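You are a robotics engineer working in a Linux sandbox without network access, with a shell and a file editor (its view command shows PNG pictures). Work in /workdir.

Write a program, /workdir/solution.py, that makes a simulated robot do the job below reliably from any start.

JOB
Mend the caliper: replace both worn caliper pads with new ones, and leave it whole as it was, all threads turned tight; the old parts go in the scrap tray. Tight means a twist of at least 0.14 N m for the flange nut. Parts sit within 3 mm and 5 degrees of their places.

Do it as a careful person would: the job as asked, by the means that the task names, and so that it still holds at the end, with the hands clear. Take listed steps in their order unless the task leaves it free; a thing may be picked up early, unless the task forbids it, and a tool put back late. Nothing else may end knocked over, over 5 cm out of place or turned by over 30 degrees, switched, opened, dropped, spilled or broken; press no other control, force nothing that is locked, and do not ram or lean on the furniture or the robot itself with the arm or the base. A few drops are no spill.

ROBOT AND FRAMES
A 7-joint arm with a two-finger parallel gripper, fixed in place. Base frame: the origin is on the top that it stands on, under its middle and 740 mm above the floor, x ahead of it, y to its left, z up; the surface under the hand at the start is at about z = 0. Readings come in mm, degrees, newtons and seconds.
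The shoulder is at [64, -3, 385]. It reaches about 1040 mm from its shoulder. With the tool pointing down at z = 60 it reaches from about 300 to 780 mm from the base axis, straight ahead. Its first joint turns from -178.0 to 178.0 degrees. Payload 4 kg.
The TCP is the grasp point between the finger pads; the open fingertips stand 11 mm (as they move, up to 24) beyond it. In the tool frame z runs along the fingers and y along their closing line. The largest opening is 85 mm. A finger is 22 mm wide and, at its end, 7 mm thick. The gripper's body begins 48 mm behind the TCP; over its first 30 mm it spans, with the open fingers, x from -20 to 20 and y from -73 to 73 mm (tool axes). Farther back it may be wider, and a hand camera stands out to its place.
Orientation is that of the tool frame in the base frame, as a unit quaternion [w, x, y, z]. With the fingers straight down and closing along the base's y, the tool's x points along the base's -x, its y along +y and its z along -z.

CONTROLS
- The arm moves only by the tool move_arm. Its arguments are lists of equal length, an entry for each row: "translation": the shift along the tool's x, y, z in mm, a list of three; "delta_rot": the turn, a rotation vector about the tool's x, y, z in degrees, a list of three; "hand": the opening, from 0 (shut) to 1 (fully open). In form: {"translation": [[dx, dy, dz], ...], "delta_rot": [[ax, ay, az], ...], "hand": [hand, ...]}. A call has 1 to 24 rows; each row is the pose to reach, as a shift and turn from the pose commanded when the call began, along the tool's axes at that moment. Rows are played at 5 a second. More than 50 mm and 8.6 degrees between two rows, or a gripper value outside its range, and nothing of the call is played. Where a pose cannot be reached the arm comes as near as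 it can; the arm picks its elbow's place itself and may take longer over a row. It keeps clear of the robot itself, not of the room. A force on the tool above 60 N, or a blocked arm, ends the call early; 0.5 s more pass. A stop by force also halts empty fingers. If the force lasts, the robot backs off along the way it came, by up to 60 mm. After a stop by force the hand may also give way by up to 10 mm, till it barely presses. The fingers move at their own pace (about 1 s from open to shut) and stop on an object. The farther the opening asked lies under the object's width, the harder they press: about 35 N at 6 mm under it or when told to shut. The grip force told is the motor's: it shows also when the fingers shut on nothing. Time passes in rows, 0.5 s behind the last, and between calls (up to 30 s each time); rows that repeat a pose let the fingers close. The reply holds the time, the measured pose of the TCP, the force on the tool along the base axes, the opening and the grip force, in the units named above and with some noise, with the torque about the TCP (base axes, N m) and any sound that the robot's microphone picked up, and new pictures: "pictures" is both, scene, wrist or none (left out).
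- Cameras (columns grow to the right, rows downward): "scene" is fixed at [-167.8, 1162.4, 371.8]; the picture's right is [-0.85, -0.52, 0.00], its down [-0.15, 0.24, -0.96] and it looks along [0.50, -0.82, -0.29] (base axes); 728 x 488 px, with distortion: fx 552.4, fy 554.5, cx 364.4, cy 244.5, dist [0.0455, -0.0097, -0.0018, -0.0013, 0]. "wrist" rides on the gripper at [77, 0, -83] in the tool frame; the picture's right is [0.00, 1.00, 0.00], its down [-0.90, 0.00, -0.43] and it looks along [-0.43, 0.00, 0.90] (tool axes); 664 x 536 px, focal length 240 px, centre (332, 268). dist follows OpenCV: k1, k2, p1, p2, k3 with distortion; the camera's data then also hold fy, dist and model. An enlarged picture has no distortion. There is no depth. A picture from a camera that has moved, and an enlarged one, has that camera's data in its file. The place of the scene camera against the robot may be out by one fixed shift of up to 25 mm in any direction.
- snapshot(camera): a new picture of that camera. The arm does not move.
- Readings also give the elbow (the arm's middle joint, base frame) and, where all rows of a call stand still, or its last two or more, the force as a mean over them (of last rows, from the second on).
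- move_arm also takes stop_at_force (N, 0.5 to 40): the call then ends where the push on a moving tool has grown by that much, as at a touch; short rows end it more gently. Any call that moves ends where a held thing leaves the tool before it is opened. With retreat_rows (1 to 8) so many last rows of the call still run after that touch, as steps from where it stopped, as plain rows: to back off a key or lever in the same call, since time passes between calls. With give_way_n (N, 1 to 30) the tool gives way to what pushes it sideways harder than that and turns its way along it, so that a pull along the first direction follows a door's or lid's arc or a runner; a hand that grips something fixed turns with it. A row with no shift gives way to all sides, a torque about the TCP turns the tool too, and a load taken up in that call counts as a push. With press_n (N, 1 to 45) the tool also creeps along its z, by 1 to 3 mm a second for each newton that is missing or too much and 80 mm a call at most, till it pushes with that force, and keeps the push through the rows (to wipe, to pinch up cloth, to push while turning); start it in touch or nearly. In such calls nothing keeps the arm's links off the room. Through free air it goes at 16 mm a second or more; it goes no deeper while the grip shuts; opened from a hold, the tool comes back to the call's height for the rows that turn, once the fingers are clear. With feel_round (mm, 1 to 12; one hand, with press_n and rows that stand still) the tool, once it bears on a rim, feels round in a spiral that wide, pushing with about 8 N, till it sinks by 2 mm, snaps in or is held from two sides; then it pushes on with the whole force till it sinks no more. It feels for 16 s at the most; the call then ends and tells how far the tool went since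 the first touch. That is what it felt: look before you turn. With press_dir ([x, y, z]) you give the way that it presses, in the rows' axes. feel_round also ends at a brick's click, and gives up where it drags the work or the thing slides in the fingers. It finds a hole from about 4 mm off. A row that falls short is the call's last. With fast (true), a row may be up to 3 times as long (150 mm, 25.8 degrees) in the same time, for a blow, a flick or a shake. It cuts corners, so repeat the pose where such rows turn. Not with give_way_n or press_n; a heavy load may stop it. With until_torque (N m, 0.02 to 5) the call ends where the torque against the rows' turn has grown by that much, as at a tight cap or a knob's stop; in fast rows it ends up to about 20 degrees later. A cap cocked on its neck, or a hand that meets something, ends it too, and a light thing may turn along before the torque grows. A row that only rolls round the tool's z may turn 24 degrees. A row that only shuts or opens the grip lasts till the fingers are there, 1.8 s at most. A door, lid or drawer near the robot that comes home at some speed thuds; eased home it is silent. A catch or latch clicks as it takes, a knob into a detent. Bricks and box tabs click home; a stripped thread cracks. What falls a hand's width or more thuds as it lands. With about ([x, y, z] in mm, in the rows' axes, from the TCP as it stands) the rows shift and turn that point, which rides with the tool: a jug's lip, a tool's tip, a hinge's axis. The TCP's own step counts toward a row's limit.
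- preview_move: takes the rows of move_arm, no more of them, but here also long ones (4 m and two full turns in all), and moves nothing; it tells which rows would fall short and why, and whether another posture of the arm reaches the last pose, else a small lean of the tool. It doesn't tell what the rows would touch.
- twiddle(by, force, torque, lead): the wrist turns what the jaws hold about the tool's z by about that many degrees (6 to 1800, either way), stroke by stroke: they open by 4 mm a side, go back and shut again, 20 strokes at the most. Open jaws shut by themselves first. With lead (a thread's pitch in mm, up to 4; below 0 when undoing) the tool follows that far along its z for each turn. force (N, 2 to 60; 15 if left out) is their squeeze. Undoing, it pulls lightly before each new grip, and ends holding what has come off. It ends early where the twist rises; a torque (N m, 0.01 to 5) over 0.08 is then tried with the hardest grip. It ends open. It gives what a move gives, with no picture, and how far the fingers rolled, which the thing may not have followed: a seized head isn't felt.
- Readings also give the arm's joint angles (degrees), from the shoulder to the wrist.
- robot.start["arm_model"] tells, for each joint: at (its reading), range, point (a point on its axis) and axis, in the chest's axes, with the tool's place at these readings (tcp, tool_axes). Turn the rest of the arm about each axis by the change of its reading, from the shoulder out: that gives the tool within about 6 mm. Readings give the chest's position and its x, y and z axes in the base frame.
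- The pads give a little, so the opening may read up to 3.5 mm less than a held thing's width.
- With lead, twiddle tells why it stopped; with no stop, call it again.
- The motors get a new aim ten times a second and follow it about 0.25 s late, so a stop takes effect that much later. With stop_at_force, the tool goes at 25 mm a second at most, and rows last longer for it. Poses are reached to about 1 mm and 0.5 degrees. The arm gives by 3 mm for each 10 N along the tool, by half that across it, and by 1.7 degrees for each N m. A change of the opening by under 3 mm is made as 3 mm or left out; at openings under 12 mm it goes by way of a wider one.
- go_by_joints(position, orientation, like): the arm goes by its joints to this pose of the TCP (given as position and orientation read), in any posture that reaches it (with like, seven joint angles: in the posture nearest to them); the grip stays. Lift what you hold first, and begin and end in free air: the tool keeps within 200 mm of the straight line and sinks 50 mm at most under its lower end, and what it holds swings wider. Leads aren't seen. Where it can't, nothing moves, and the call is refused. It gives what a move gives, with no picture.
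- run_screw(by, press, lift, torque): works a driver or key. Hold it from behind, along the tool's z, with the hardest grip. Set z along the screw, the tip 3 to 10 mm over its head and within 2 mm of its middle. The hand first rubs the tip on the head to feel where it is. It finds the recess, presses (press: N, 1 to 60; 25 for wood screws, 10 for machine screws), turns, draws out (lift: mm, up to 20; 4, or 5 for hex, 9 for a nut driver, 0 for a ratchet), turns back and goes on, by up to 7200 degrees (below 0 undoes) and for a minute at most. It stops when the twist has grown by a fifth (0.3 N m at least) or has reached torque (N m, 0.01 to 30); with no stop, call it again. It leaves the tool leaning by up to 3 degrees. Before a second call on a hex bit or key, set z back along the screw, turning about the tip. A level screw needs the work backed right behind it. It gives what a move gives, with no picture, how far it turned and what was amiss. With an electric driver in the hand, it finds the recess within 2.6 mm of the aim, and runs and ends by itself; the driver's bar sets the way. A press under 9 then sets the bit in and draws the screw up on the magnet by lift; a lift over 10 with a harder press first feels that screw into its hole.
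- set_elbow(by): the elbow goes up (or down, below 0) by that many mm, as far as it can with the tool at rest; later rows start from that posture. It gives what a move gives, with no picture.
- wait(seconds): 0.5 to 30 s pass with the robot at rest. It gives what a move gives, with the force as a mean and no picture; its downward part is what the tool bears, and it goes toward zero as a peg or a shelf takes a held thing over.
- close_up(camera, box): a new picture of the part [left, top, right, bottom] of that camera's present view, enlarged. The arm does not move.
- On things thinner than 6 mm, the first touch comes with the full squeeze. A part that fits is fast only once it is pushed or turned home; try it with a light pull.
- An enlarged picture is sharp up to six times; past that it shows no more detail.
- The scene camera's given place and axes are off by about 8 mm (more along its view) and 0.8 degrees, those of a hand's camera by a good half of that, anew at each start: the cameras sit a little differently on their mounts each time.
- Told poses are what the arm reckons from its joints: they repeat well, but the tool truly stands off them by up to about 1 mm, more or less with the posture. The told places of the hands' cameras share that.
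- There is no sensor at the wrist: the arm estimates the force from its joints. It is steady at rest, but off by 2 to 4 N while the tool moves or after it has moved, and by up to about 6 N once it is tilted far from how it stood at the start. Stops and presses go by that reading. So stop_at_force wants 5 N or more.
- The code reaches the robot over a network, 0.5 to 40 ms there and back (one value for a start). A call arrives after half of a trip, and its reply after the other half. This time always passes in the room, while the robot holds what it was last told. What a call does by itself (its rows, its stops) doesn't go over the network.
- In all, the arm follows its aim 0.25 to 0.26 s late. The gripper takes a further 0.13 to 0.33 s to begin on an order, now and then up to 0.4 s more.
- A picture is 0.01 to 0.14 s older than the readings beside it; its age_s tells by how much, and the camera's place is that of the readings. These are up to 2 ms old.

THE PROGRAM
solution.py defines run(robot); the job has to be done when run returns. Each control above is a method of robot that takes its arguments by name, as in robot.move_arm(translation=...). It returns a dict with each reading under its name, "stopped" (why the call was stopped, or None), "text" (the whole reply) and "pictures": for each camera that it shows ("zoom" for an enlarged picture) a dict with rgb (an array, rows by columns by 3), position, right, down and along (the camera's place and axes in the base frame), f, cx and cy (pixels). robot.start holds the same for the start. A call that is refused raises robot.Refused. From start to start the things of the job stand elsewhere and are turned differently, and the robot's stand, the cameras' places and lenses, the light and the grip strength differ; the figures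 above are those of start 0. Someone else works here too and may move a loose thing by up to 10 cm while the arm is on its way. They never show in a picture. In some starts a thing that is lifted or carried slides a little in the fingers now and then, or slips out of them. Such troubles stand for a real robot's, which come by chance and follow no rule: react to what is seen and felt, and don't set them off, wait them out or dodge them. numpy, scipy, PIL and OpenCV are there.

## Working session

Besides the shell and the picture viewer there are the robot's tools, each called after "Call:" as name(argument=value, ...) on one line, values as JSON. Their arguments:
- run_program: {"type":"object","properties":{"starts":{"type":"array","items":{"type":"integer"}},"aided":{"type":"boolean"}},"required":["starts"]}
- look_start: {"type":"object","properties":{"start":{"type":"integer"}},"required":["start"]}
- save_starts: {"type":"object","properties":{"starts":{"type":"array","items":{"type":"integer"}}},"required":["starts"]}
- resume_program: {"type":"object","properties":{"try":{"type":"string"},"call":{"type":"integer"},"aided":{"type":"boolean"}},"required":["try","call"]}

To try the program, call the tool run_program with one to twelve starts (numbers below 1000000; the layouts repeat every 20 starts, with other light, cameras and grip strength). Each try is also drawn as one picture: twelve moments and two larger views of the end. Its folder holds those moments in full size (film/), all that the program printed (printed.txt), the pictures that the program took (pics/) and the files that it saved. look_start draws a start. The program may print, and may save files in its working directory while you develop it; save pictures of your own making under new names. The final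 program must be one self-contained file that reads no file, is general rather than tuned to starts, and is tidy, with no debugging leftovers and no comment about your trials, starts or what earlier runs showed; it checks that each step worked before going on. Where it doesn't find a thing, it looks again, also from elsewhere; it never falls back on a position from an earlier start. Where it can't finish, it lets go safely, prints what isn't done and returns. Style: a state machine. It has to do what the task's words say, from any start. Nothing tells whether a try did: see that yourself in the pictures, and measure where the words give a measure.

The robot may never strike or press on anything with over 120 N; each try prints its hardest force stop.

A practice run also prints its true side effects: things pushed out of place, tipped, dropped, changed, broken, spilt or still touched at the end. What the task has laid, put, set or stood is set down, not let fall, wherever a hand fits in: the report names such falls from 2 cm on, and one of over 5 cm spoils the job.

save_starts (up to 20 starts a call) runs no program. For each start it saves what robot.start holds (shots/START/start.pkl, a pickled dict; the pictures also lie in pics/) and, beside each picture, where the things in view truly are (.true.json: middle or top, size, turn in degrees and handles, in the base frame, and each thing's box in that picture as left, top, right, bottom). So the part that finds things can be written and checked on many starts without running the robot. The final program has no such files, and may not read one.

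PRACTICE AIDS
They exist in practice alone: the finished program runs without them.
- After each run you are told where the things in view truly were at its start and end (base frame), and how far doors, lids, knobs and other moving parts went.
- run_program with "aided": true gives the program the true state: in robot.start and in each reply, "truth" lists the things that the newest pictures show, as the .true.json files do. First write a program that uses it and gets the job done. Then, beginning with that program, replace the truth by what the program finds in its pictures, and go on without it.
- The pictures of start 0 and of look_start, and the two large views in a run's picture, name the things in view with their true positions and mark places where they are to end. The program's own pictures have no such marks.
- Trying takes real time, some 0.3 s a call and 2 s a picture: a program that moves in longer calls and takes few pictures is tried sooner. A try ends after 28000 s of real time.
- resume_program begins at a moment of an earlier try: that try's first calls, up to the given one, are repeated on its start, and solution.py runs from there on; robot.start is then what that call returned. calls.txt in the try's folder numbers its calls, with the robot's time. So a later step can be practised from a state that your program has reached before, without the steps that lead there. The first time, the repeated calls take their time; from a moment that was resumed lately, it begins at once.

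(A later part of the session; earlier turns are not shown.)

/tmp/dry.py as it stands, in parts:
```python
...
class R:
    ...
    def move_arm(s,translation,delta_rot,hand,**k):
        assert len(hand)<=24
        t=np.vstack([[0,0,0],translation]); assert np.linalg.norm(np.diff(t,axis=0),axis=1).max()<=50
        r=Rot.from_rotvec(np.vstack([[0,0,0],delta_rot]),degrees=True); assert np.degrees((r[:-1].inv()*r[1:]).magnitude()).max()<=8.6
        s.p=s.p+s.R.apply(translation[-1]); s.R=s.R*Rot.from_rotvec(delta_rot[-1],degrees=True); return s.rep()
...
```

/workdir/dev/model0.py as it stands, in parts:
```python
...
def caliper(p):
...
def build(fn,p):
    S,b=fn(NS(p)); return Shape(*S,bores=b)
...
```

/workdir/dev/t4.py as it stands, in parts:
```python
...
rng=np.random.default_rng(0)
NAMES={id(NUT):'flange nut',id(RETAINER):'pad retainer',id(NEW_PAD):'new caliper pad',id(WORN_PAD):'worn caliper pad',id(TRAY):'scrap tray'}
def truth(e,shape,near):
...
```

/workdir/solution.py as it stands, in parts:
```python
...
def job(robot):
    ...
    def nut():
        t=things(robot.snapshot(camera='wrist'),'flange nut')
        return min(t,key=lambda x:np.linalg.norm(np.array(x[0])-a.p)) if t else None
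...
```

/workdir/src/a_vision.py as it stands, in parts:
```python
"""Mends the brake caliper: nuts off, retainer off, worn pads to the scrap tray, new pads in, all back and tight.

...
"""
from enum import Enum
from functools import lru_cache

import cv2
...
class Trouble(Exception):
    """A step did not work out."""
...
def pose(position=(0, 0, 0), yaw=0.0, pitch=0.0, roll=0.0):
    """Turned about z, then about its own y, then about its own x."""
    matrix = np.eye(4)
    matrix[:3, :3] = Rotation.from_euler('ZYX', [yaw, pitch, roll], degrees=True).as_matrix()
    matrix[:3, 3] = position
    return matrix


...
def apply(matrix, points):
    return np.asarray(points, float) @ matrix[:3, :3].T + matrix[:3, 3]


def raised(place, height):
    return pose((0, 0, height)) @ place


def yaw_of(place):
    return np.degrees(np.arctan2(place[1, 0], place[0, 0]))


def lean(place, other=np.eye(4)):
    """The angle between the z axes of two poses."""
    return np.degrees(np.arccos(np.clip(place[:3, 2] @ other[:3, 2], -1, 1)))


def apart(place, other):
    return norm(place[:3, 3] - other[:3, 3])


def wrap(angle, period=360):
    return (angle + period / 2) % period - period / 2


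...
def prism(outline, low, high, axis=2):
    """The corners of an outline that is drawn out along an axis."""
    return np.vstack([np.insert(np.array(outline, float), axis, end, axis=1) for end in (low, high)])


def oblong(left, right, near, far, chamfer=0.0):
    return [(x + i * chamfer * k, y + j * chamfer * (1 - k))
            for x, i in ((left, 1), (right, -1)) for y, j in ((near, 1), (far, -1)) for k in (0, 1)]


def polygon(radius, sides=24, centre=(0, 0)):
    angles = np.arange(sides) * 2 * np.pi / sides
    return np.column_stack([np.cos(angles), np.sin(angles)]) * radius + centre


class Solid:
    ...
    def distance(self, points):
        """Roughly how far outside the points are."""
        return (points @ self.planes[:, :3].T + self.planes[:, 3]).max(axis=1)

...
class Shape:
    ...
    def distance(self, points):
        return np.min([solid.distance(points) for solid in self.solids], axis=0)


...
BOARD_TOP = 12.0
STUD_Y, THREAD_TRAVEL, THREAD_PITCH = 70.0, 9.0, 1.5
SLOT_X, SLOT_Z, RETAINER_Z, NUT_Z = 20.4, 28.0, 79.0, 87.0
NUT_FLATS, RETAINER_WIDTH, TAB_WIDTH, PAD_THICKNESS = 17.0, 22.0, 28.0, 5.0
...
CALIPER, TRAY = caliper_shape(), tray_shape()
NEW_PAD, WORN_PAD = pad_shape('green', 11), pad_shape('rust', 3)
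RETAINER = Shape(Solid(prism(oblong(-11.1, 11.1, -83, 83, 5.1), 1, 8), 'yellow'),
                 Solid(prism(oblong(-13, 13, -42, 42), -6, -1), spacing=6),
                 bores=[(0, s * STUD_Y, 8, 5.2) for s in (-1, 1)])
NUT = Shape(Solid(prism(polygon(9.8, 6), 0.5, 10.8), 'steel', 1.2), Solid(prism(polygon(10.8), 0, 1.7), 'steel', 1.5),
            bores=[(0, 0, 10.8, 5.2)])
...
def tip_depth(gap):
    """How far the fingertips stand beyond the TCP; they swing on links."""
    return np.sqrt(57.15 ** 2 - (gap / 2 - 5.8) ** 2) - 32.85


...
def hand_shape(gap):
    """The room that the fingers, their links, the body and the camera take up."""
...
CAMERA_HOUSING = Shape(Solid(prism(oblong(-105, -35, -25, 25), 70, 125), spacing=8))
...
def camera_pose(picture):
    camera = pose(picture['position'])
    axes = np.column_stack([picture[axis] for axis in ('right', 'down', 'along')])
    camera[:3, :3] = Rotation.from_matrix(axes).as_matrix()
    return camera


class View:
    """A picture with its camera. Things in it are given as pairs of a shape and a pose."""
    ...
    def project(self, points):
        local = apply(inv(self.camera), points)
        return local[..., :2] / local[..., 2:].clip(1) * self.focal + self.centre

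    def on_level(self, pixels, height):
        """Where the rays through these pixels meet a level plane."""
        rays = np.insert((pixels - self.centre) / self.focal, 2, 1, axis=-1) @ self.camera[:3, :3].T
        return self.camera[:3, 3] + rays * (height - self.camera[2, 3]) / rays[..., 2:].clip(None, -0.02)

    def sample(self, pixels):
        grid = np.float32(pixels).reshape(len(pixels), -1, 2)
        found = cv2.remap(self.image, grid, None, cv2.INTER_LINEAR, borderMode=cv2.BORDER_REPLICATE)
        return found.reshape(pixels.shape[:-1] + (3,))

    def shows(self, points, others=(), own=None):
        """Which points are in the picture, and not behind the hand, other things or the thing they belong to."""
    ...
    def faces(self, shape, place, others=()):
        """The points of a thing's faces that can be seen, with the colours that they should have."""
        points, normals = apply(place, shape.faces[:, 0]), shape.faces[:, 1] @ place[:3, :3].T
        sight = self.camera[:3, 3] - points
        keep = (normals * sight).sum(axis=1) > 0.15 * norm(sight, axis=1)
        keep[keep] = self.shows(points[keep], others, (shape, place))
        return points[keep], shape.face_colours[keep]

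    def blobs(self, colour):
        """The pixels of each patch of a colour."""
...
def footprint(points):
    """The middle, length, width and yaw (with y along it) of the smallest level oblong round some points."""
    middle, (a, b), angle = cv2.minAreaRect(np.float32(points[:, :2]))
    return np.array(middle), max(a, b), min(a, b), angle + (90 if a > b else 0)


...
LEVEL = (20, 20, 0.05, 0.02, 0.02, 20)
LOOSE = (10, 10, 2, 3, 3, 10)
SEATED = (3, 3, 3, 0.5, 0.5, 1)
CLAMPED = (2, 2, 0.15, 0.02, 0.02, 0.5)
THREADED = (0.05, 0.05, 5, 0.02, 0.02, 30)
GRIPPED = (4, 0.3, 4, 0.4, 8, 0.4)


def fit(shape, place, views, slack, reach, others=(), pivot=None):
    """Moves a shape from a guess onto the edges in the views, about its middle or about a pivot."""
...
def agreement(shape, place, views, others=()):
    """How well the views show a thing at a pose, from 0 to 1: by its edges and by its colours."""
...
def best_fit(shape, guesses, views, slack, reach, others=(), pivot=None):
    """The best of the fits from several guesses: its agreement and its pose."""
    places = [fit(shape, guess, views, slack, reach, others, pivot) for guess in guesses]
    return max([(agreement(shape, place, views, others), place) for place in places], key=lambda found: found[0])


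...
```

```bash
cd /workdir; python3 - <<'E'
p='src/a_vision.py'; s=open(p).read()
s=s.replace('''from enum import Enum
from functools import lru_cache
''','''from enum import Enum, auto
from functools import lru_cache
from typing import NamedTuple
''')
s=s.replace('''    """The best of the fits from several guesses: its agreement and its pose."""
    places = [fit(shape, guess, views, slack, reach, others, pivot) for guess in guesses]
    return max([(agreement(shape, place, views, others), place) for place in places], key=lambda found: found[0])
''','''    """The best of the fits from several guesses, of which the first is the likeliest: its agreement and its pose."""
    places = [fit(shape, guess, views, slack, reach, others, pivot) for guess in guesses]
    scores = [agreement(shape, place, views, others) for place in places]
    best = np.argmax([1.05 * scores[0], *scores[1:]])
    return scores[best], places[best]
''')
s=s.replace('''LOOSE = (10, 10, 2, 3, 3, 10)
SEATED = (3, 3, 3, 0.5, 0.5, 1)
CLAMPED = (2, 2, 0.15, 0.02, 0.02, 0.5)
THREADED = (0.05, 0.05, 5, 0.02, 0.02, 30)
GRIPPED = (4, 0.3, 4, 0.4, 8, 0.4)
''','''LOOSE = (10, 10, 5, 8, 8, 10)
SEATED = (3, 3, 3, 0.5, 0.5, 1)
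CLAMPED = (2, 2, 0.15, 0.02, 0.02, 0.5)
THREADED = (0.2, 0.2, 5, 0.02, 0.02, 30)
GRIPPED = (4, 0.3, 4, 0.4, 8, 0.4)
PINCHED = (1.2, 0.3, 4, 0.4, 3, 0.4)
''')
open(p,'w').write(s)
E
cat > src/b_robot.py <<'E'


# ------------------------------------------------------------------------------------------------------ the robot

FLIP = np.diag([-1.0, 1.0, -1.0, 1.0])
FULL_OPENING, ROWS_PER_CALL, STROKE = 85.0, 24, 239.0
TRAVEL_LEVEL = 140.0


def bearing(place):
    return np.degrees(np.arctan2(place[1, 3], place[0, 3] - 60))


def wrist_angle(hand):
    """About where the arm's last joint stands when the hand has this pose."""
    return wrap(yaw_of(hand) + 180 - bearing(hand))


def lookout(point, height, back=0.0, wrist=90.0):
    """A pose of the hand for looking down at a point, with the TCP so far short of it."""
    place = pose((*point[:2], height))
    return place @ pose(yaw=wrist - 180 + bearing(place)) @ pose((-back, 0, 0))


class Arm:
    """Moves the hand. Every move is reckoned from where the hand is measured to be."""

    def __init__(self, robot):
        self.robot, self.reading, self.opening = robot, robot.start, FULL_OPENING

    @property
    def hand(self):
        tool = pose(self.reading['position'])
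        tool[:3, :3] = Rotation.from_quat(np.roll(self.reading['orientation'], -1)).as_matrix()
        return tool @ FLIP

    @property
    def gap(self):
        return self.reading['finger_gap']

    def holds(self, width):
        return self.reading['gripper_force'] > 5 and abs(self.gap - width) < 2.5

    def _arguments(self, steps, openings):
        steps = [FLIP @ step @ FLIP for step in steps]
        return dict(translation=[step[:3, 3].tolist() for step in steps],
                    delta_rot=[Rotation.from_matrix(step[:3, :3]).as_rotvec(degrees=True).tolist() for step in steps],
                    hand=[opening / FULL_OPENING for opening in openings])

    def _play(self, steps, openings, **options):
        """Plays rows that are given in the hand's frame, and tells whether a touch ended them."""
        try:
            self.reading = self.robot.move_arm(**self._arguments(steps, openings), **options)
        except self.robot.Refused as refusal:
            raise Trouble(f'a move was refused: {refusal}')
        self.opening, stopped = openings[-1], self.reading['stopped']
        if stopped and 'as much as was asked' not in stopped:
            raise Trouble(stopped)
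        return bool(stopped)

    def _path(self, waypoints, step):
        """Poses in short steps through the waypoints, turning the way round that the wrist can go."""
        def unwound(place, wrist):
            yaw, pitch, roll = Rotation.from_matrix(place[:3, :3]).as_euler('ZYX', degrees=True)
            return np.array([*place[:3, 3], yaw + 360 * round((wrist - 180 + bearing(place) - yaw) / 360), pitch, roll])

        rows = [unwound(self.hand, self.reading['joint angles'][-1])]
        for waypoint in waypoints:
            start, end = rows[-1], unwound(waypoint, 0)
            count = int(max(norm((end - start)[:3]) / step, np.abs(end - start)[3:].sum() / 7.5)) + 1
            rows += list(np.linspace(start, end, count + 1)[1:])
        return [pose(row[:3], *row[3:]) for row in rows[1:] + rows[-1:]]

    def go(self, *waypoints, opening=None, step=40, **options):
        """Moves through the waypoints, and tells whether a touch ended the move."""
        path, opening = self._path(waypoints, step), self.opening if opening is None else opening
        for first in range(0, len(path), ROWS_PER_CALL):
            steps = [inv(self.hand) @ place for place in path[first:first + ROWS_PER_CALL]]
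            if self._play(steps, [opening] * len(steps), **options):
                return True
        return False

    def travel(self, target, load=(), opening=None):
        """Goes up, across and down, so that the fingers and the corners of a load pass over everything."""
        points = np.vstack([[(0, 0, -25)], *load])
        level = TRAVEL_LEVEL - min((points @ place[2, :3]).min() for place in (self.hand, target))
        if self.hand[2, 3] < level - 5:
            self.go(raised(self.hand, level - self.hand[2, 3]))
        self.go(raised(target, max(level - target[2, 3], 0)), target, opening=opening)

    def reaches(self, target):
        path = self._path([target], 4000)[:-1]
        steps = [inv(self.hand) @ place for place in path[::-2][::-1]]
        return not self.robot.preview_move(**self._arguments(steps, [self.opening] * len(steps)))['stopped']

    def lower(self, target, depth=0.0, beyond=0.0):
        """Comes straight down on a pose whose last stretch leads into something; tells how far above it that ended."""
        for height in (12, 4):
            if self.hand[2, 3] > target[2, 3] + depth + height - 2:
                self.go(raised(target, depth + height), step=10)
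        last = np.inf
        while self.go(raised(target, -beyond), step=2.5, stop_at_force=8):
            short = self.hand[2, 3] - target[2, 3]
            if short < 2 or short > last - 1:
                break
            last = short
        return self.hand[2, 3] - target[2, 3]

    def pull(self, height):
        """Lifts slowly, and tells whether what is held came along freely."""
        target = raised(self.hand, height)
        return any(not self.go(target, step=4, stop_at_force=12) for _ in range(2))

    def set_fingers(self, opening):
        self._play([np.eye(4)] * 2, [opening] * 2)

    def screw(self, angle):
        """Turns a held nut along its thread; above 0 tightens."""
        self._play([pose((0, 0, -angle / 360 * THREAD_PITCH), -angle)] * 2, [0, 0])

    def stroke(self, way, opening):
        """Takes a nut, turns it along its thread (1 tightens, -1 undoes), lets go and turns back."""
        angles = np.linspace(0, way * STROKE, 11)
        forth = [pose((0, 0, -angle / 360 * THREAD_PITCH), -angle) for angle in (*angles, angles[-1])]
        back = [forth[-1] @ pose(yaw=angle) for angle in (*angles, angles[-1])]
        self._play(forth + back, [0] * len(forth) + [opening] * len(back))


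class Eye:
    """Takes pictures with the hand camera."""

    def __init__(self, arm):
        self.arm, self.first = arm, arm.reading['pictures']['wrist']
        self.told, self.mount = inv(arm.hand) @ camera_pose(self.first), np.eye(4)
        self.size = np.array(self.first['rgb'].shape[1::-1])
        width, height = self.size
        grey_palm = self.first['rgb'][height - 36:height - 6, width // 2 - 60:width // 2 + 60].mean(axis=(0, 1))
        self.white = grey_palm / grey_palm.mean()

    def view(self, picture):
        hand = camera_pose(picture) @ inv(self.told)
        hand[:3, 3] = self.arm.hand[:3, 3]
        return View(picture, hand @ self.told @ self.mount, self.white, hand, self.arm.gap)

    def whole(self):
        return self.view(self.arm.robot.snapshot(camera='wrist')['pictures']['wrist'])

    def look(self, points, margin=12):
        """An enlarged view of some points and their surroundings."""
        local = apply(inv(self.arm.hand @ self.told @ self.mount), points)
        local = np.vstack([local + (side * margin, side * margin, 0) for side in (-1, 1)])
        pixels = local[:, :2] / local[:, 2:].clip(1) * self.first['f'] + (self.first['cx'], self.first['cy'])
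        low, high = pixels.min(axis=0).clip(0, self.size), pixels.max(axis=0).clip(0, self.size)
        half = self.size * max(*(high - low) / self.size, 1 / 6) / 2
        middle = ((low + high) / 2).clip(half, self.size - half)
        box = np.round([*(middle - half), *(middle + half)]).astype(int).tolist()
        return self.view(self.arm.robot.close_up(camera='wrist', box=box)['pictures']['zoom'])

    def balance(self, view, shape, place, others):
        """Takes the white balance from the grey faces of a thing."""
        points, colours = view.faces(shape, place, others)
        rgb = view.sample(view.project(points[colours == 'grey'])) + 1
        self.white = self.white * np.median(rgb / rgb.mean(axis=1, keepdims=True), axis=0)
E
cat > src/c_job.py <<'E'


# ------------------------------------------------------------------------------------------------------ the parts

class Grip(NamedTuple):
    place: np.ndarray  # of the hand, in the part's frame
    width: float
    effort: float  # grips with less are tried first

    @property
    def opening(self):
        return self.width + 13


def grip_at(tips, width, yaw, pitch=0.0, effort=0.0):
    """A grip with the middle of the fingertips at a point of the part."""
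    return Grip(pose(tips, yaw, pitch) @ pose((0, 0, tip_depth(width))), width, effort)


class Kind(NamedTuple):
    name: str
    shape: Shape
    colour: str
    period: int  # the turn about z that leaves it as it was
    postures: list  # the pitches at which it comes to rest
    grips: list
    held_slack: tuple = GRIPPED


FACE_GRIPS = [grip_at((0, 0, 48.7), PAD_THICKNESS, yaw) for yaw in (-90, 90)]
EDGE_GRIPS = [grip_at((8.2 * side, 0, 54.9), TAB_WIDTH, 90 - 90 * side, -42, 200) for side in (1, -1)]
NUTS = Kind('flange nut', NUT, 'steel', 60, [0, 180, 104],
            [grip_at((0, 0, 2.6), NUT_FLATS, yaw) for yaw in range(0, 360, 60)], PINCHED)
RETAINERS = Kind('pad retainer', RETAINER, 'yellow', 180, [0, 90, 180],
                 [grip_at((0, 29 * side, 0), RETAINER_WIDTH, -90 * side) for side in (1, -1)])
WORN_PADS = Kind('worn pad', WORN_PAD, 'rust', 360, [90, -90, 0], EDGE_GRIPS)
NEW_PADS = Kind('new pad', NEW_PAD, 'green', 360, [0, 90, -90], FACE_GRIPS + EDGE_GRIPS)
TRAYS = Kind('scrap tray', TRAY, 'red', 180, [0], [])


class Seat(NamedTuple):
    place: np.ndarray
    slack: tuple = LEVEL  # how freely a part sits there
    depth: float = 0.0  # how far it goes in or over something on its way there


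def resting(shape, spot, yaw, pitch, floor):
    """The pose of a shape with its middle over a spot and its lowest corner on a floor."""
    place = pose((*spot, 0), yaw, pitch) @ pose(-shape.middle)
    return raised(place, floor - apply(place, shape.corners)[:, 2].min())


# Seats, in the caliper's frame.
STUDS = [Seat(pose((0, s * STUD_Y, NUT_Z + THREAD_TRAVEL)), THREADED, 6) for s in (-1, 1)]
SLOTS = [Seat(pose((s * SLOT_X, 0, SLOT_Z), 90 + 90 * s), SEATED, 46) for s in (-1, 1)]
BRIDGE = Seat(pose((0, 0, RETAINER_Z)), SEATED, 23)
NUT_PARKS = [Seat(pose((112, y, 0))) for y in (-100, -150, -200, -250)]
RETAINER_PARKS = [Seat(resting(RETAINER, (x, y), 0, 0, 0)) for x, y in ((120, 21), (120, -150), (-88, 0))]


class Part:
    """A loose thing, with where it was last seen and how freely it sits there."""

    def __init__(self, kind, place=None, slack=LEVEL):
        self.kind, self.shape, self.place, self.slack = kind, kind.shape, place, slack
        self.unscrewed = self.tight = False

    @property
    def corners(self):
        return apply(self.place, self.shape.corners)

    @property
    def middle(self):
        return apply(self.place, self.shape.middle)


# -------------------------------------------------------------------------------------------------------- the job

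SURE, HOVER, PATIENCE = 0.25, 55.0, 8


class State(Enum):
    FIND_CALIPER = auto()
    CALIBRATE = auto()
    SURVEY = auto()
    CHOOSE = auto()
    UNDO_NUT = auto()
    PARK_NUT = auto()
    PARK_RETAINER = auto()
    SCRAP_PAD = auto()
    FIT_PAD = auto()
    FIT_RETAINER = auto()
    START_NUT = auto()
    RUN_DOWN_NUT = auto()
    TIGHTEN_NUT = auto()
    INSPECT = auto()
    RECOVER = auto()
    GIVE_UP = auto()
    DONE = auto()


class Job:
    """The state machine. Each state is the method of its name, which returns the next state or raises Trouble."""

    def __init__(self, robot):
        self.arm = Arm(robot)
        self.eye = Eye(self.arm)
        self.caliper, self.calibrated = None, False
        self.tray, self.retainer = Part(TRAYS), Part(RETAINERS)
        self.nuts, self.worn, self.new = ([Part(kind), Part(kind)] for kind in (NUTS, WORN_PADS, NEW_PADS))
        self.part = None  # the one being worked on
        self.grip = self.in_hand = None  # how it is held, and its pose in the hand's frame
        self.troubles = 0

    def run(self):
        state = State.FIND_CALIPER
        while state is not State.DONE:
            try:
                state = getattr(self, state.name.lower())()
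            except Trouble as trouble:
                print(f'{state.name}: {trouble}')
                self.troubles += 1
                state = State.RECOVER if self.troubles < PATIENCE else State.GIVE_UP

    # What is where

    def things(self, without=None):
        """The shapes and poses of everything that is known."""
        parts = (self.tray, self.retainer, *self.nuts, *self.worn, *self.new)
        return [(CALIPER, self.caliper)] + [(part.shape, part.place) for part in parts
                                            if part is not without and part.place is not None]

    def seated(self, part, seat):
        """Whether a part is in a seat of the caliper. A nut is at any height on its stud."""
        if part is self.part and self.grip:
            return False
        offset = inv(self.caliper @ seat.place) @ part.place
        low, turn = (-THREAD_TRAVEL, 0) if part.kind is NUTS else (0, wrap(yaw_of(offset), part.kind.period))
        return norm(offset[:2, 3]) < 3 and low - 3 < offset[2, 3] < 2.5 and lean(offset) < 6 and abs(turn) < 5

    def fitted(self, part, seats):
        return any(self.seated(part, seat) for seat in seats)

    def free(self, seats, parts):
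        return [seat for seat in seats if not any(self.seated(part, seat) for part in parts)]

    def on_caliper(self, part):
        held = part is self.part and self.grip
        return held or (np.abs(apply(inv(self.caliper), part.middle)[:2]) < (60, 100)).all()

    def scrapped(self, pad):
        held = pad is self.part and self.grip
        return not held and (np.abs(apply(inv(self.tray.place), pad.corners)) < (88, 93, 45)).all()

    def thread_left(self, nut):
        """How far a nut on a stud stands above the retainer."""
        return apply(inv(self.caliper), nut.place[:3, 3])[2] - NUT_Z

    # Looking

    def sight(self, part):
        """Measures a part near where it was, and tells whether it is there."""
        if part.place is None:
            return False
        turns = (0, 20, 40) if part.kind is NUTS else (0,)
        guesses = [part.place @ pose(yaw=turn) for turn in turns]
        score, place = best_fit(part.shape, guesses, [self.eye.look(part.corners)], part.slack, 8, self.things(part))
        if score > SURE:
            part.place = place
        return score > SURE

    def search(self, part):
        """Looks for a part among the patches of its colour in the whole view, and tells whether it is found."""
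        view, others, shape = self.eye.whole(), self.things(part), part.shape
        size, found = np.ptp(shape.corners, axis=0).max(), []
        for blob in view.blobs(part.kind.colour):
            points = view.on_level(blob, BOARD_TOP + 15)
            spot, length, _, yaw = footprint(points)
            if not 0.5 * size < length < 2 * size or not view.shows(points, others).mean() > 0.3:
                continue
            close, guesses = self.eye.look(points, 20), []
            for pitch in part.kind.postures:
                height = apply(resting(shape, spot, 0, pitch, BOARD_TOP), shape.middle)[2]
                spot = footprint(view.on_level(blob, height))[0]
                turns = (0, 20, 40) if part.kind is NUTS else (0, 90) if part is self.tray else (0, 180)
                guesses += [resting(shape, spot, yaw + turn, pitch, BOARD_TOP) for turn in turns]
            found.append(best_fit(shape, guesses, [close], LEVEL, 16, others))
        score, place = max(found, key=lambda entry: entry[0], default=(0, None))
        if score > SURE:
            part.place, part.slack = place, LEVEL
        return score > SURE

    def locate(self, part):
        """Finds a part: from here, from above where it was, and then from above the whole board."""
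        near = [] if part.place is None else [lookout(part.middle, 240, 30, wrist) for wrist in (0, 90, -90)]
        board = [lookout(apply(self.caliper, (0, y, 0)), height, -30, wrist)
                 for y, height, wrist in ((0, 380, 110), (-200, 300, 20), (180, 300, 20), (0, 300, -70))]
        for hand in [None, *near, *board]:
            if hand is not None:
                if not self.arm.reaches(hand):
                    continue
                self.travel(hand, None if self.grip else FULL_OPENING)
            if self.sight(part) or self.search(part):
                return
        raise Trouble(f'the {part.kind.name} is nowhere to be seen')

    def caliper_from_here(self):
        """The caliper as seen from this posture of the arm, which is what counts for a close fit."""
        view, others = self.eye.look(apply(self.caliper, CALIPER.corners), 0), self.things()[1:]
        return fit(CALIPER, self.caliper, [view], CLAMPED, 2, others)

    def measure_held(self):
        """Measures how the part sits in the fingers, where it may have slid."""
        part, hand = self.part, self.arm.hand
        if not self.arm.holds(self.grip.width):
            raise Trouble(f'the {part.kind.name} has left the fingers')
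        view, pivot = self.eye.look(apply(hand @ self.in_hand, part.shape.corners)), pose((0, 0, -15))
        guesses = [view.hand @ pivot @ pose((0, 0, -drop), pitch=pitch) @ inv(pivot) @ self.in_hand
                   for drop, pitch in ((0, 0), (5, 0), (5, 8), (5, -8))]
        score, part.place = best_fit(part.shape, guesses, [view], part.kind.held_slack, 4, self.things(part),
                                     view.hand @ pivot)
        if score > SURE:
            self.in_hand = inv(view.hand) @ part.place

    # Moving parts

    def travel(self, hand, opening=None):
        self.arm.travel(hand, [apply(self.in_hand, self.part.shape.corners)] if self.grip else [], opening)
        if self.grip:
            self.part.place = self.arm.hand @ self.in_hand

    def has_room(self, points, part, floor=BOARD_TOP):
        """Whether some points keep clear of the board and of everything but one part."""
        return points[:, 2].min() > floor - 0.5 and all(shape.distance(apply(inv(place), points)).min() > -0.5
                                                        for shape, place in self.things(part))

    def hand_fits(self, hand, grip, part):
        points = apply(hand, np.vstack([hand_shape(grip.opening).skin, CAMERA_HOUSING.skin]))
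        return lean(hand) < 55 and abs(wrist_angle(hand)) < 168 and self.has_room(points, part)

    def plan(self, part, seats):
        """The easiest grip that suits both where the part is and one of the seats, and that seat."""
        options = []
        for grip in [self.grip._replace(place=inv(self.in_hand))] if self.grip else part.kind.grips:
            for rank, seat in enumerate(seats):
                for turn in range(0, 360, part.kind.period):
                    turned = seat._replace(place=seat.place @ pose(yaw=turn))
                    hands = [turned.place @ grip.place] + ([] if self.grip else [part.place @ grip.place])
                    effort = grip.effort + 50 * rank + sum(abs(wrist_angle(hand)) for hand in hands)
                    options.append((effort, grip, turned, hands))
        for _, grip, seat, hands in sorted(options, key=lambda option: option[0]):
            if all(self.hand_fits(hand, grip, part) for hand in hands) and all(map(self.arm.reaches, hands)):
                return grip, seat
        raise Trouble(f'there is no way to take the {part.kind.name} where it is to go')

    def take(self, part, seats):
        """Picks a part up so that it can go to one of the seats."""
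        for _ in range(3):
            grip, before = self.plan(part, seats)[0], part.place
            self.travel(raised(part.place @ grip.place, HOVER), grip.opening)
            self.locate(part)
            if apart(part.place, before) < 10 and apart(self.arm.hand, raised(before @ grip.place, HOVER)) < 5:
                break
        else:
            raise Trouble(f'the {part.kind.name} is seen at a different place each time')
        grip = self.plan(part, seats)[0]
        self.arm.go(raised(part.place @ grip.place, HOVER - 10), opening=grip.opening)
        if self.arm.lower(part.place @ grip.place) > 2.5:
            raise Trouble(f'the fingers met something above the {part.kind.name}')
        self.arm.set_fingers(0)
        if not self.arm.holds(grip.width):
            raise Trouble(f'the fingers missed the {part.kind.name}')
        self.in_hand = inv(grip.place)
        if not self.arm.pull(50 if part.slack is SEATED else 14):
            raise Trouble(f'the {part.kind.name} is stuck')
        self.grip = grip

    def put(self, part, seats):
        """Sets the held part down in one of the seats, feeling round a little if it doesn't go in."""
        seat = self.plan(part, seats)[1]
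        for shift in ((0, 0), (0, 0), (1.2, 0), (-1.2, 0), (0, 1.2), (0, -1.2)):
            self.travel(raised(seat.place @ inv(self.in_hand), seat.depth + 30))
            self.measure_held()
            correction = self.caliper_from_here() @ inv(self.caliper) if seat.depth else np.eye(4)
            target = correction @ seat.place @ pose((*shift, 0)) @ inv(self.in_hand)
            if self.arm.lower(target, seat.depth, beyond=3) < 3:
                break
            self.arm.go(raised(target, seat.depth + 10), step=5)
        else:
            raise Trouble(f'the {part.kind.name} does not go down into its place')
        part.place, part.slack = seat.place, seat.slack
        self.let_go()
        self.locate(part)

    def let_go(self):
        self.arm.set_fingers(self.grip.opening)
        self.grip = None
        self.arm.go(raised(self.arm.hand, 20), step=10)
        self.arm.go(raised(self.arm.hand, HOVER - 20))

    def move(self, seats, frame):
        """Brings the part that is being worked on to one of some seats, which are given in a frame."""
        part, seats = self.part, [seat._replace(place=frame @ seat.place) for seat in seats]
        seats = [seat for seat in seats if seat.depth or self.has_room(apply(seat.place, part.shape.skin), part)]
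        if not self.grip:
            self.take(part, seats)
        self.put(part, seats)

    # Turning nuts

    def close_in_on_nut(self, wrist):
        """Puts the open fingers round the nut on its stud, with the wrist near an angle."""
        nut = self.part

        def hand():
            hands = [nut.place @ grip.place for grip in NUTS.grips]
            return min(hands, key=lambda option: abs(wrist_angle(option) - wrist))

        self.travel(raised(hand(), 40), NUTS.grips[0].opening)
        self.measure_nut()
        if self.arm.lower(hand()) > 2.5:
            raise Trouble('the fingers met something above the flange nut')

    def measure_nut(self):
        nut = self.part
        if not self.sight(nut) or not self.fitted(nut, STUDS):
            raise Trouble('the flange nut is not on its stud')

    def turn_nut(self, way, strokes):
        """Gives the nut some strokes, and tells how far it is seen to have gone."""
        nut = self.part
        before = self.thread_left(nut)
        for _ in range(strokes):
            self.arm.stroke(way, NUTS.grips[0].opening)
        self.arm.go(raised(self.arm.hand, 40))
        nut.place = raised(nut.place, np.clip(before - way * strokes * STROKE / 360 * THREAD_PITCH,
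                                              0, THREAD_TRAVEL) - before)
        self.measure_nut()
        return way * (before - self.thread_left(nut))

    # The states

    def find_caliper(self):
        """Finds the caliper by its brass retainer, turning the hand and then swinging the arm to look round."""
        start = self.arm.hand
        spots = [start[:2, 3]] + list(polygon(450, 12)[[2, 1, 3, 0, 11, 10]])
        hands = [lookout(spot, 400, 0, wrist) for spot in spots for wrist in (135, 45, -45, -135)]
        for hand in [None, *hands]:
            if hand is not None:
                self.arm.travel(hand)
            view = self.eye.whole()
            for blob in sorted(view.blobs('yellow'), key=len, reverse=True):
                guess = self.caliper_under(view, blob)
                if guess is not None and self.arm.reaches(lookout(guess[:3, 3], 380, -50)):
                    self.arm.travel(lookout(guess[:3, 3], 380, -50))
                    view_above = self.eye.look(apply(guess, CALIPER.corners), 50)
                    for patch in view_above.blobs('yellow'):
                        self.caliper = self.caliper_under(view_above, patch, SURE - 0.05)
                        if self.caliper is not None:
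                            return State.CALIBRATE
        raise Trouble('the caliper is nowhere to be seen')

    @staticmethod
    def caliper_under(view, blob, least=0.0):
        """The caliper's pose if this patch is its retainer."""
        spot, length, width, yaw = footprint(view.on_level(blob, BOARD_TOP + NUT_Z))
        if not 100 < length < 200 or width > 70:
            return None
        guess = pose((*spot, BOARD_TOP), wrap(yaw, 180))
        score, place = best_fit(CALIPER, [guess], [view], LEVEL, 16, [(RETAINER, raised(guess, RETAINER_Z))])
        return place if score >= least else None

    def calibrate(self):
        """Looks at the caliper from four sides and at the fingers, to learn how the camera really sits."""
        views, finger_views = [], []
        for wrist, height, opening in ((135, 230, 85), (45, 200, 50), (-45, 230, 30), (-135, 200, 30)):
            self.arm.travel(lookout(self.caliper[:3, 3], height, 45, wrist), opening=opening)
            views.append(self.eye.look(apply(self.caliper, CALIPER.corners)))
            finger_views.append(self.eye.look(apply(self.arm.hand, prism(oblong(-11, 11, -opening / 2, opening / 2),
                                                                         -25, 15)), 18))
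        correction, self.caliper = calibrate(views, finger_views, self.caliper)
        retainer = [(RETAINER, raised(self.caliper, RETAINER_Z))]
        if min(agreement(CALIPER, self.caliper, [view], retainer) for view in views) < SURE - 0.05:
            raise Trouble('the views of the caliper do not agree')
        self.eye.mount, self.calibrated = self.eye.mount @ correction, True
        self.eye.balance(views[1], CALIPER, self.caliper, retainer)
        return State.SURVEY

    def survey(self):
        """Finds the tray and the new pads; the other parts are where the caliper holds them."""
        self.travel(lookout(self.caliper[:3, 3], 380, -50, -70), FULL_OPENING)
        for part in (self.tray, *self.new):
            self.locate(part)
        if apply(inv(self.caliper), self.tray.middle)[1] < 0:
            self.caliper = self.caliper @ pose(yaw=180)
        for part, seat in zip((self.retainer, *self.nuts, *self.worn), (BRIDGE, *STUDS, *SLOTS)):
            part.place, part.slack = self.caliper @ seat.place, seat.slack
        for nut in self.nuts:
            nut.place = raised(nut.place, -THREAD_TRAVEL)
        return State.CHOOSE

    def open_steps(self):
        """The steps that are still to do, in their order, each with its part."""
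        worn = [pad for pad in self.worn if not self.scrapped(pad)]
        new = [pad for pad in self.new if not self.fitted(pad, SLOTS)]
        steps = []
        if new:
            for nut in filter(self.on_caliper, self.nuts):
                threaded = self.fitted(nut, STUDS) and not nut.unscrewed
                steps.append((State.UNDO_NUT if threaded else State.PARK_NUT, nut))
            steps += [(State.PARK_RETAINER, self.retainer)] * bool(self.on_caliper(self.retainer))
        steps += [(State.SCRAP_PAD, pad) for pad in worn] + [(State.FIT_PAD, pad) for pad in new]
        if new or not self.seated(self.retainer, BRIDGE):
            steps.append((State.FIT_RETAINER, self.retainer))
        for nut in self.nuts:
            if new or not self.fitted(nut, STUDS):
                steps.append((State.START_NUT, nut))
            elif not nut.tight:
                steps.append((State.RUN_DOWN_NUT if self.thread_left(nut) > 2 else State.TIGHTEN_NUT, nut))
        return steps

    def choose(self):
        steps = [step for step in self.open_steps() if not self.grip or step[1] is self.part]
        state, self.part = steps[0] if steps else (State.INSPECT, None)
        return state

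    def undo_nut(self):
        self.close_in_on_nut(-120)
        way_left = THREAD_TRAVEL - self.thread_left(self.part)
        self.turn_nut(-1, max(round(way_left / THREAD_PITCH * 360 / STROKE), 1) + 1)
        if self.thread_left(self.part) < THREAD_TRAVEL - 1.5:
            raise Trouble('the flange nut has not come up its thread')
        self.part.unscrewed, self.part.tight = True, False
        return State.CHOOSE

    def park_nut(self):
        self.part.unscrewed = False
        self.move(NUT_PARKS, self.caliper)
        return State.CHOOSE

    def park_retainer(self):
        self.move(RETAINER_PARKS, self.caliper)
        return State.CHOOSE

    def scrap_pad(self):
        """Lays a worn pad in the tray, nearly flat, with the hand leaning toward the caliper."""
        self.travel(lookout(self.tray.middle, 260, 120, 20))
        self.locate(self.tray)
        toward = np.degrees(np.arctan2(*(self.caliper[:3, 3] - self.tray.middle)[1::-1]))
        frame = pose(self.tray.place[:3, 3], toward + wrap(yaw_of(self.tray.place) - toward, 90))
        seats = [Seat(resting(WORN_PAD, (x, 0), 90 - 90 * side, 69 * side, 4)) for x in (-38, 32) for side in (1, -1)]
        self.move(seats, frame)
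        if not self.scrapped(self.part):
            raise Trouble('the worn pad is not in the tray')
        return State.CHOOSE

    def fit_pad(self):
        self.move(self.free(SLOTS, self.new), self.caliper)
        if not self.fitted(self.part, SLOTS):
            raise Trouble('the new pad is not seated')
        return State.CHOOSE

    def fit_retainer(self):
        self.move([BRIDGE], self.caliper)
        if not self.seated(self.retainer, BRIDGE):
            raise Trouble('the retainer is not seated')
        return State.CHOOSE

    def start_nut(self):
        self.move(self.free(STUDS, self.nuts), self.caliper)
        if not self.fitted(self.part, STUDS):
            raise Trouble('the flange nut is not on its stud')
        return State.CHOOSE

    def run_down_nut(self):
        """Screws the nut down to just above the retainer, with an early look at whether the thread has caught."""
        self.close_in_on_nut(120)
        left = self.thread_left(self.part)
        strokes = 3 if left > THREAD_TRAVEL - 1.5 else max(int((left - 0.6) / THREAD_PITCH * 360 / STROKE), 1)
        if self.turn_nut(1, strokes) < 0.3 * strokes:
            raise Trouble('the flange nut does not go down its thread')
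        return State.CHOOSE

    def tighten_nut(self):
        """Turns in small steps till the flats prise the jaws apart, which takes more twist than tight asks for."""
        self.close_in_on_nut(120)
        self.arm.set_fingers(0)
        if not self.arm.holds(NUT_FLATS):
            raise Trouble('the fingers missed the flange nut')
        gap, prised = self.arm.gap, False
        for _ in range(12):
            self.arm.screw(20)
            gap = min(gap, self.arm.gap)
            prised = self.arm.gap > gap + 1.2
            if prised:
                break
        self.arm.set_fingers(NUTS.grips[0].opening)
        self.turn_nut(1, 0)
        if prised and self.thread_left(self.part) > 1.5:
            raise Trouble('the flange nut binds above the retainer')
        self.part.tight = prised
        return State.CHOOSE

    def inspect(self):
        """Looks everything over once more and leaves the hand clear."""
        self.travel(lookout(self.tray.middle, 260, 120, 20), FULL_OPENING)
        for part in (self.tray, *self.worn):
            self.locate(part)
        self.travel(lookout(self.caliper[:3, 3], 220, 20, 20))
        for part in (self.retainer, *self.new, *self.nuts):
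            self.locate(part)
        if self.open_steps():
            raise Trouble('not everything is as it should be')
        self.travel(raised(self.arm.hand, 100))
        return State.DONE

    def recover(self):
        """Gets the hand clear and finds out what has become of the part."""
        if self.grip and not self.arm.holds(self.grip.width):
            self.grip = None
        if not self.grip:
            self.arm.set_fingers(min(max(self.arm.gap + 12, 20), FULL_OPENING))
        self.arm.go(raised(self.arm.hand, HOVER), step=10)
        if not self.calibrated:
            return State.FIND_CALIPER
        if self.retainer.place is None:
            return State.SURVEY
        if self.part and not self.grip:
            self.locate(self.part)
        return State.CHOOSE

    def give_up(self):
        """Sets down what is held, gets the hand clear and tells what isn't done."""
        try:
            if self.grip and self.arm.holds(self.grip.width):
                self.travel(pose(apply(self.caliper, (115, -200, 190))) @ pose(-self.arm.hand[:3, 3]) @ self.arm.hand)
                self.arm.lower(raised(self.arm.hand, BOARD_TOP - self.part.corners[:, 2].min()), beyond=10)
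            self.arm.set_fingers(min(self.arm.gap + 15, FULL_OPENING))
            self.grip = None
            self.arm.go(raised(self.arm.hand, 120), step=15)
        except Trouble as trouble:
            print(f'The hand may not be clear: {trouble}')
        steps = self.open_steps() if self.retainer.place is not None else None
        print('Not done:', 'the whole job' if steps is None else
              ', '.join(state.name.lower().replace('_', ' ') for state, _ in steps) or 'the last inspection')
        return State.DONE


def run(robot):
    Job(robot).run()
E
cat > dev/wrap.py <<'E'


# ---- dev logging
import pickle, traceback, time
_LOG=open('log.txt','w'); _PICS=[]
np.set_printoptions(legacy='1.25',suppress=True,linewidth=200,precision=1)
def _six(M): return np.r_[M[:3,3],Rotation.from_matrix(M[:3,:3]).as_euler('ZYX',degrees=True)].round(1)
_J=[None]
def _log(*a): print(f"{_J[0].arm.reading['clock']:.0f}",*a,file=_LOG,flush=True)
def _rel(M): return _six(inv(_J[0].caliper)@M) if _J[0].caliper is not None else _six(M)
def _wrap(cls,name,after=None,before=None):
    f=getattr(cls,name)
    def g(self,*a,**k):
        if before: before(self,*a,**k)
        r=f(self,*a,**k)
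        if after: after(self,r,*a,**k)
        return r
    setattr(cls,name,g)
for _s in State:
    if _s not in (State.DONE,State.CHOOSE): _wrap(Job,_s.name.lower(),before=lambda self,_n=_s.name:_log('==',_n))
_bf=best_fit
_N={id(CALIPER):'caliper',id(NUT):'nut',id(RETAINER):'ret',id(NEW_PAD):'new',id(WORN_PAD):'worn',id(TRAY):'tray'}
def best_fit(shape,guesses,views,slack,reach,others=(),pivot=None):
    s,p=_bf(shape,guesses,views,slack,reach,others,pivot)
    _log('  fit',_N[id(shape)],'pic',views[0].n,f'{s:.2f}',*(('in hand',_six(inv(views[0].hand)@p)) if pivot is not None else (_rel(p),)))
    _PICS[views[0].n].setdefault('fits',[]).append((_N[id(shape)],p,s,[(_N[id(a)],b) for a,b in others],guesses,slack))
    return s,p
def _view(self,v,picture):
    v.n=len(_PICS); _PICS.append(dict(jpg=cv2.imencode('.png',picture['rgb'])[1].tobytes(),f=picture['f'],cx=picture['cx'],cy=picture['cy'],camera=v.camera,hand=v.hand,gap=v.gap,white=self.white,caliper=_J[0].caliper))
_wrap(Eye,'view',_view)
_wrap(Arm,'lower',lambda self,r,*a,**k:_log('  lower short',round(r,1),'lateral',(self.hand[:2,3]-a[0][:2,3]).round(1),'hand',_rel(self.hand),'F',self.reading['wrist_force']))
_wrap(Arm,'set_fingers',lambda self,r,o:_log('  fingers',o,self.gap,self.reading['gripper_force']))
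_wrap(Arm,'screw',lambda self,r,o:_log('  screw',self.gap,self.reading['ft_torque'][2]))
_wrap(Arm,'_play',lambda self,r,*a,**k:[_log('  SOUND',l) for l in self.reading['text'].split('\n') if 'sound' in l or 'heard' in l])
_wrap(Arm,'reaches',lambda self,r,t:r or _log('  unreachable',_rel(t)))
_wrap(Job,'caliper_from_here',lambda self,r:_log('  caliper',_rel(r)))
_wrap(Job,'calibrate',lambda self,r:_log('  mount',_six(self.eye.mount),'caliper',_six(self.caliper),'white',self.eye.white.round(2).tolist()))
_print=print
def print(*a,**k):
    _print(*a,**k)
    if 'file' not in k: _log('!!',*a)
def run(robot):
    job=Job(robot); _J[0]=job
    try:
        #HOOK
        job.run()
    except Exception: _print(traceback.format_exc()[-700:])
    _print('clock',job.arm.reading['clock'])
    pickle.dump(_PICS,open('pics.pkl','wb'))
E
cat > build.sh <<'E'
#!/bin/bash
# build.sh [final]
cd /workdir; cat src/a_vision.py src/b_robot.py src/c_job.py > dev/prog.py
if [ "$1" = final ]; then cp dev/prog.py solution.py; else cat dev/prog.py dev/wrap.py $1 > solution.py; fi
python3 -m py_compile solution.py && awk 'length>120{print "long line " NR}' dev/prog.py; wc -l dev/prog.py
E
chmod +x build.sh; cat > /tmp/hook.py <<'E'
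def run(robot):
    a=Arm(robot)
    for t in (pose((300,400,200),-90),pose((300,900,60),-90)):
        path=a._path([t],4000)[:-1]; steps=[inv(a.hand)@p for p in path[::-2][::-1]]
        r=robot.preview_move(**a._arguments(steps,[85]*len(steps))); _print({k:v for k,v in r.items() if k!='pictures'})
E
./build.sh /tmp/hook.py
```

```text
1161 dev/prog.py
```

Call:
run_program(starts=[0], aided=true)

```text
start 0: the program ran to its end; ended at 0 s after 2 calls; force stops 0; side effects: none; picture: runs/012_start0/film.png
truly, at the start (base frame, mm): pad retainer middle [275.0, 480.0, 92.0], turned -90.0 degrees; new caliper pad middle [236.0, 250.0, 45.0], turned -90.0 degrees; new caliper pad middle [311.0, 250.0, 45.0], turned -90.0 degrees; flange nut middle [275.0, 550.0, 104.0], turned -90.0 degrees; flange nut middle [275.0, 410.0, 104.0], turned -90.0 degrees; worn caliper pad middle [256.0, 480.0, 73.0], turned -90.0 degrees; worn caliper pad middle [294.0, 480.0, 73.0], turned 90.0 degrees; scrap top [275.0, 730.0, 16.0], turned -90.0 degrees; brake caliper middle [275.0, 480.0, 63.0], turned -90.0 degrees; caliper board middle [305.0, 480.0, 13.0], turned -90.0 degrees; caliper leaflet middle [568.0, 471.0, 133.0], turned -90.0 degrees
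truly, at the end (base frame, mm): pad retainer middle [275.0, 480.0, 92.0], turned -90.0 degrees; new caliper pad middle [236.0, 250.0, 45.0], turned -90.0 degrees; new caliper pad middle [311.0, 250.0, 45.0], turned -90.0 degrees; flange nut middle [275.0, 550.0, 104.0], turned -90.0 degrees; flange nut middle [275.0, 410.0, 104.0], turned -90.0 degrees; worn caliper pad middle [256.0, 480.0, 73.0], turned -90.0 degrees; worn caliper pad middle [294.0, 480.0, 73.0], turned 90.0 degrees; scrap top [275.0, 730.0, 16.0], turned -90.0 degrees; brake caliper middle [275.0, 480.0, 63.0], turned -90.0 degrees; caliper board middle [305.0, 480.0, 13.0], turned -90.0 degrees; caliper leaflet middle [568.0, 471.0, 133.0], turned -90.0 degrees
0, 480.0, 73.0], 'size': [110.0, 8.0, 66.0], 'yaw': 90.0, 'tilt': 0, 'foot_top_z': [40.0, 106.0]}, {'name': 'scrap', 'top': [275.0, 730.0, 16.0], 'size': [174.0, 164.0], 'yaw': -90.0}, {'name': 'brake caliper', 'centre': [275.0, 480.0, 63.0], 'size': [200.0, 120.0, 102.0], 'yaw': -90.0, 'tilt': 0, 'foot_top_z': [12.0, 114.0]}, {'name': 'caliper board', 'centre': [305.0, 480.0, 13.0], 'size': [720.0, 280.0, 26.0], 'yaw': -90.0, 'tilt': 0, 'foot_top_z': [0.0, 26.0]}, {'name': 'caliper leaflet', 'centre': [568.0, 471.0, 133.0], 'size': [420.0, 193.0, 265.0], 'yaw': -90.0, 'tilt': 0, 'foot_top_z': [0.0, 265.0]}]}
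{'stopped': None, 'text': 'would fall short: row 4, 5, 6 (row 4: joint 4 at its end (1 is at the shoulder); short by 50.0 mm and 8.0 degrees; no clear posture reaches the last pose from here)', 'would fall short': 'row 4, 5, 6 (row 4: joint 4 at its end (1 is at the shoulder); short by 50.0 mm and 8.0 degrees; no clear posture reaches the last pose from here)', 'truth': [{'name': 'pad retainer', 'centre': [275.0, 480.0, 92.0], 'size': [166.0, 26.0, 14.0], 'yaw': -90.0, 'tilt': 0, 'foot_top_z': [85.0, 99.0]}, {'name': 'new caliper pad', 'centre': [236.0, 250.0, 45.0], 'size': [110.0, 16.0, 66.0], 'yaw': -90.0, 'tilt': 0, 'foot_top_z': [12.0, 78.0]}, {'name': 'new caliper pad', 'centre': [311.0, 250.0, 45.0], 'size': [110.0, 16.0, 66.0], 'yaw': -90.0, 'tilt': 0, 'foot_top_z': [12.0, 78.0]}, {'name': 'flange nut', 'centre': [275.0, 550.0, 104.0], 'size': [22.0, 22.0, 11.0], 'yaw': -90.0, 'tilt': 0, 'foot_top_z': [99.0, 110.0]}, {'name': 'flange nut', 'centre': [275.0, 410.0, 104.0], 'size': [22.0, 22.0, 11.0], 'yaw': -90.0, 'tilt': 0, 'foot_top_z': [99.0, 110.0]}, {'name': 'worn caliper pad', 'centre': [256.0, 480.0, 73.0], 'size': [110.0, 8.0, 66.0], 'yaw': -90.0, 'tilt': 0, 'foot_top_z': [40.0, 106.0]}, {'name': 'worn caliper pad', 'centre': [294.0, 480.0, 73.0], 'size': [110.0, 8.0, 66.0], 'yaw': 90.0, 'tilt': 0, 'foot_top_z': [40.0, 106.0]}, {'name': 'scrap', 'top': [275.0, 730.0, 16.0], 'size': [174.0, 164.0], 'yaw': -90.0}, {'name': 'brake caliper', 'centre': [275.0, 480.0, 63.0], 'size': [200.0, 120.0, 102.0], 'yaw': -90.0, 'tilt': 0, 'foot_top_z': [12.0, 114.0]}, {'name': 'caliper board', 'centre': [305.0, 480.0, 13.0], 'size': [720.0, 280.0, 26.0], 'yaw': -90.0, 'tilt': 0, 'foot_top_z': [0.0, 26.0]}, {'name': 'caliper leaflet', 'centre': [568.0, 471.0, 133.0], 'size':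 [420.0, 193.0, 265.0], 'yaw': -90.0, 'tilt': 0, 'foot_top_z': [0.0, 265.0]}]}
```

```bash
cd /workdir; cut -c1-330 runs/012_start0/printed.txt; wc -l src/*.py
```

```text
{'stopped': None, 'text': 'every row is in reach', 'every row is in reach': '', 'truth': [{'name': 'pad retainer', 'centre': [275.0, 480.0, 92.0], 'size': [166.0, 26.0, 14.0], 'yaw': -90.0, 'tilt': 0, 'foot_top_z': [85.0, 99.0]}, {'name': 'new caliper pad', 'centre': [236.0, 250.0, 45.0], 'size': [110.0, 16.0, 66.0], 'yaw': -90.
{'stopped': None, 'text': 'would fall short: row 4, 5, 6 (row 4: joint 4 at its end (1 is at the shoulder); short by 50.0 mm and 8.0 degrees; no clear posture reaches the last pose from here)', 'would fall short': 'row 4, 5, 6 (row 4: joint 4 at its end (1 is at the shoulder); short by 50.0 mm and 8.0 degrees; no clear posture r
  448 src/a_vision.py
  163 src/b_robot.py
  550 src/c_job.py
 1161 total
```

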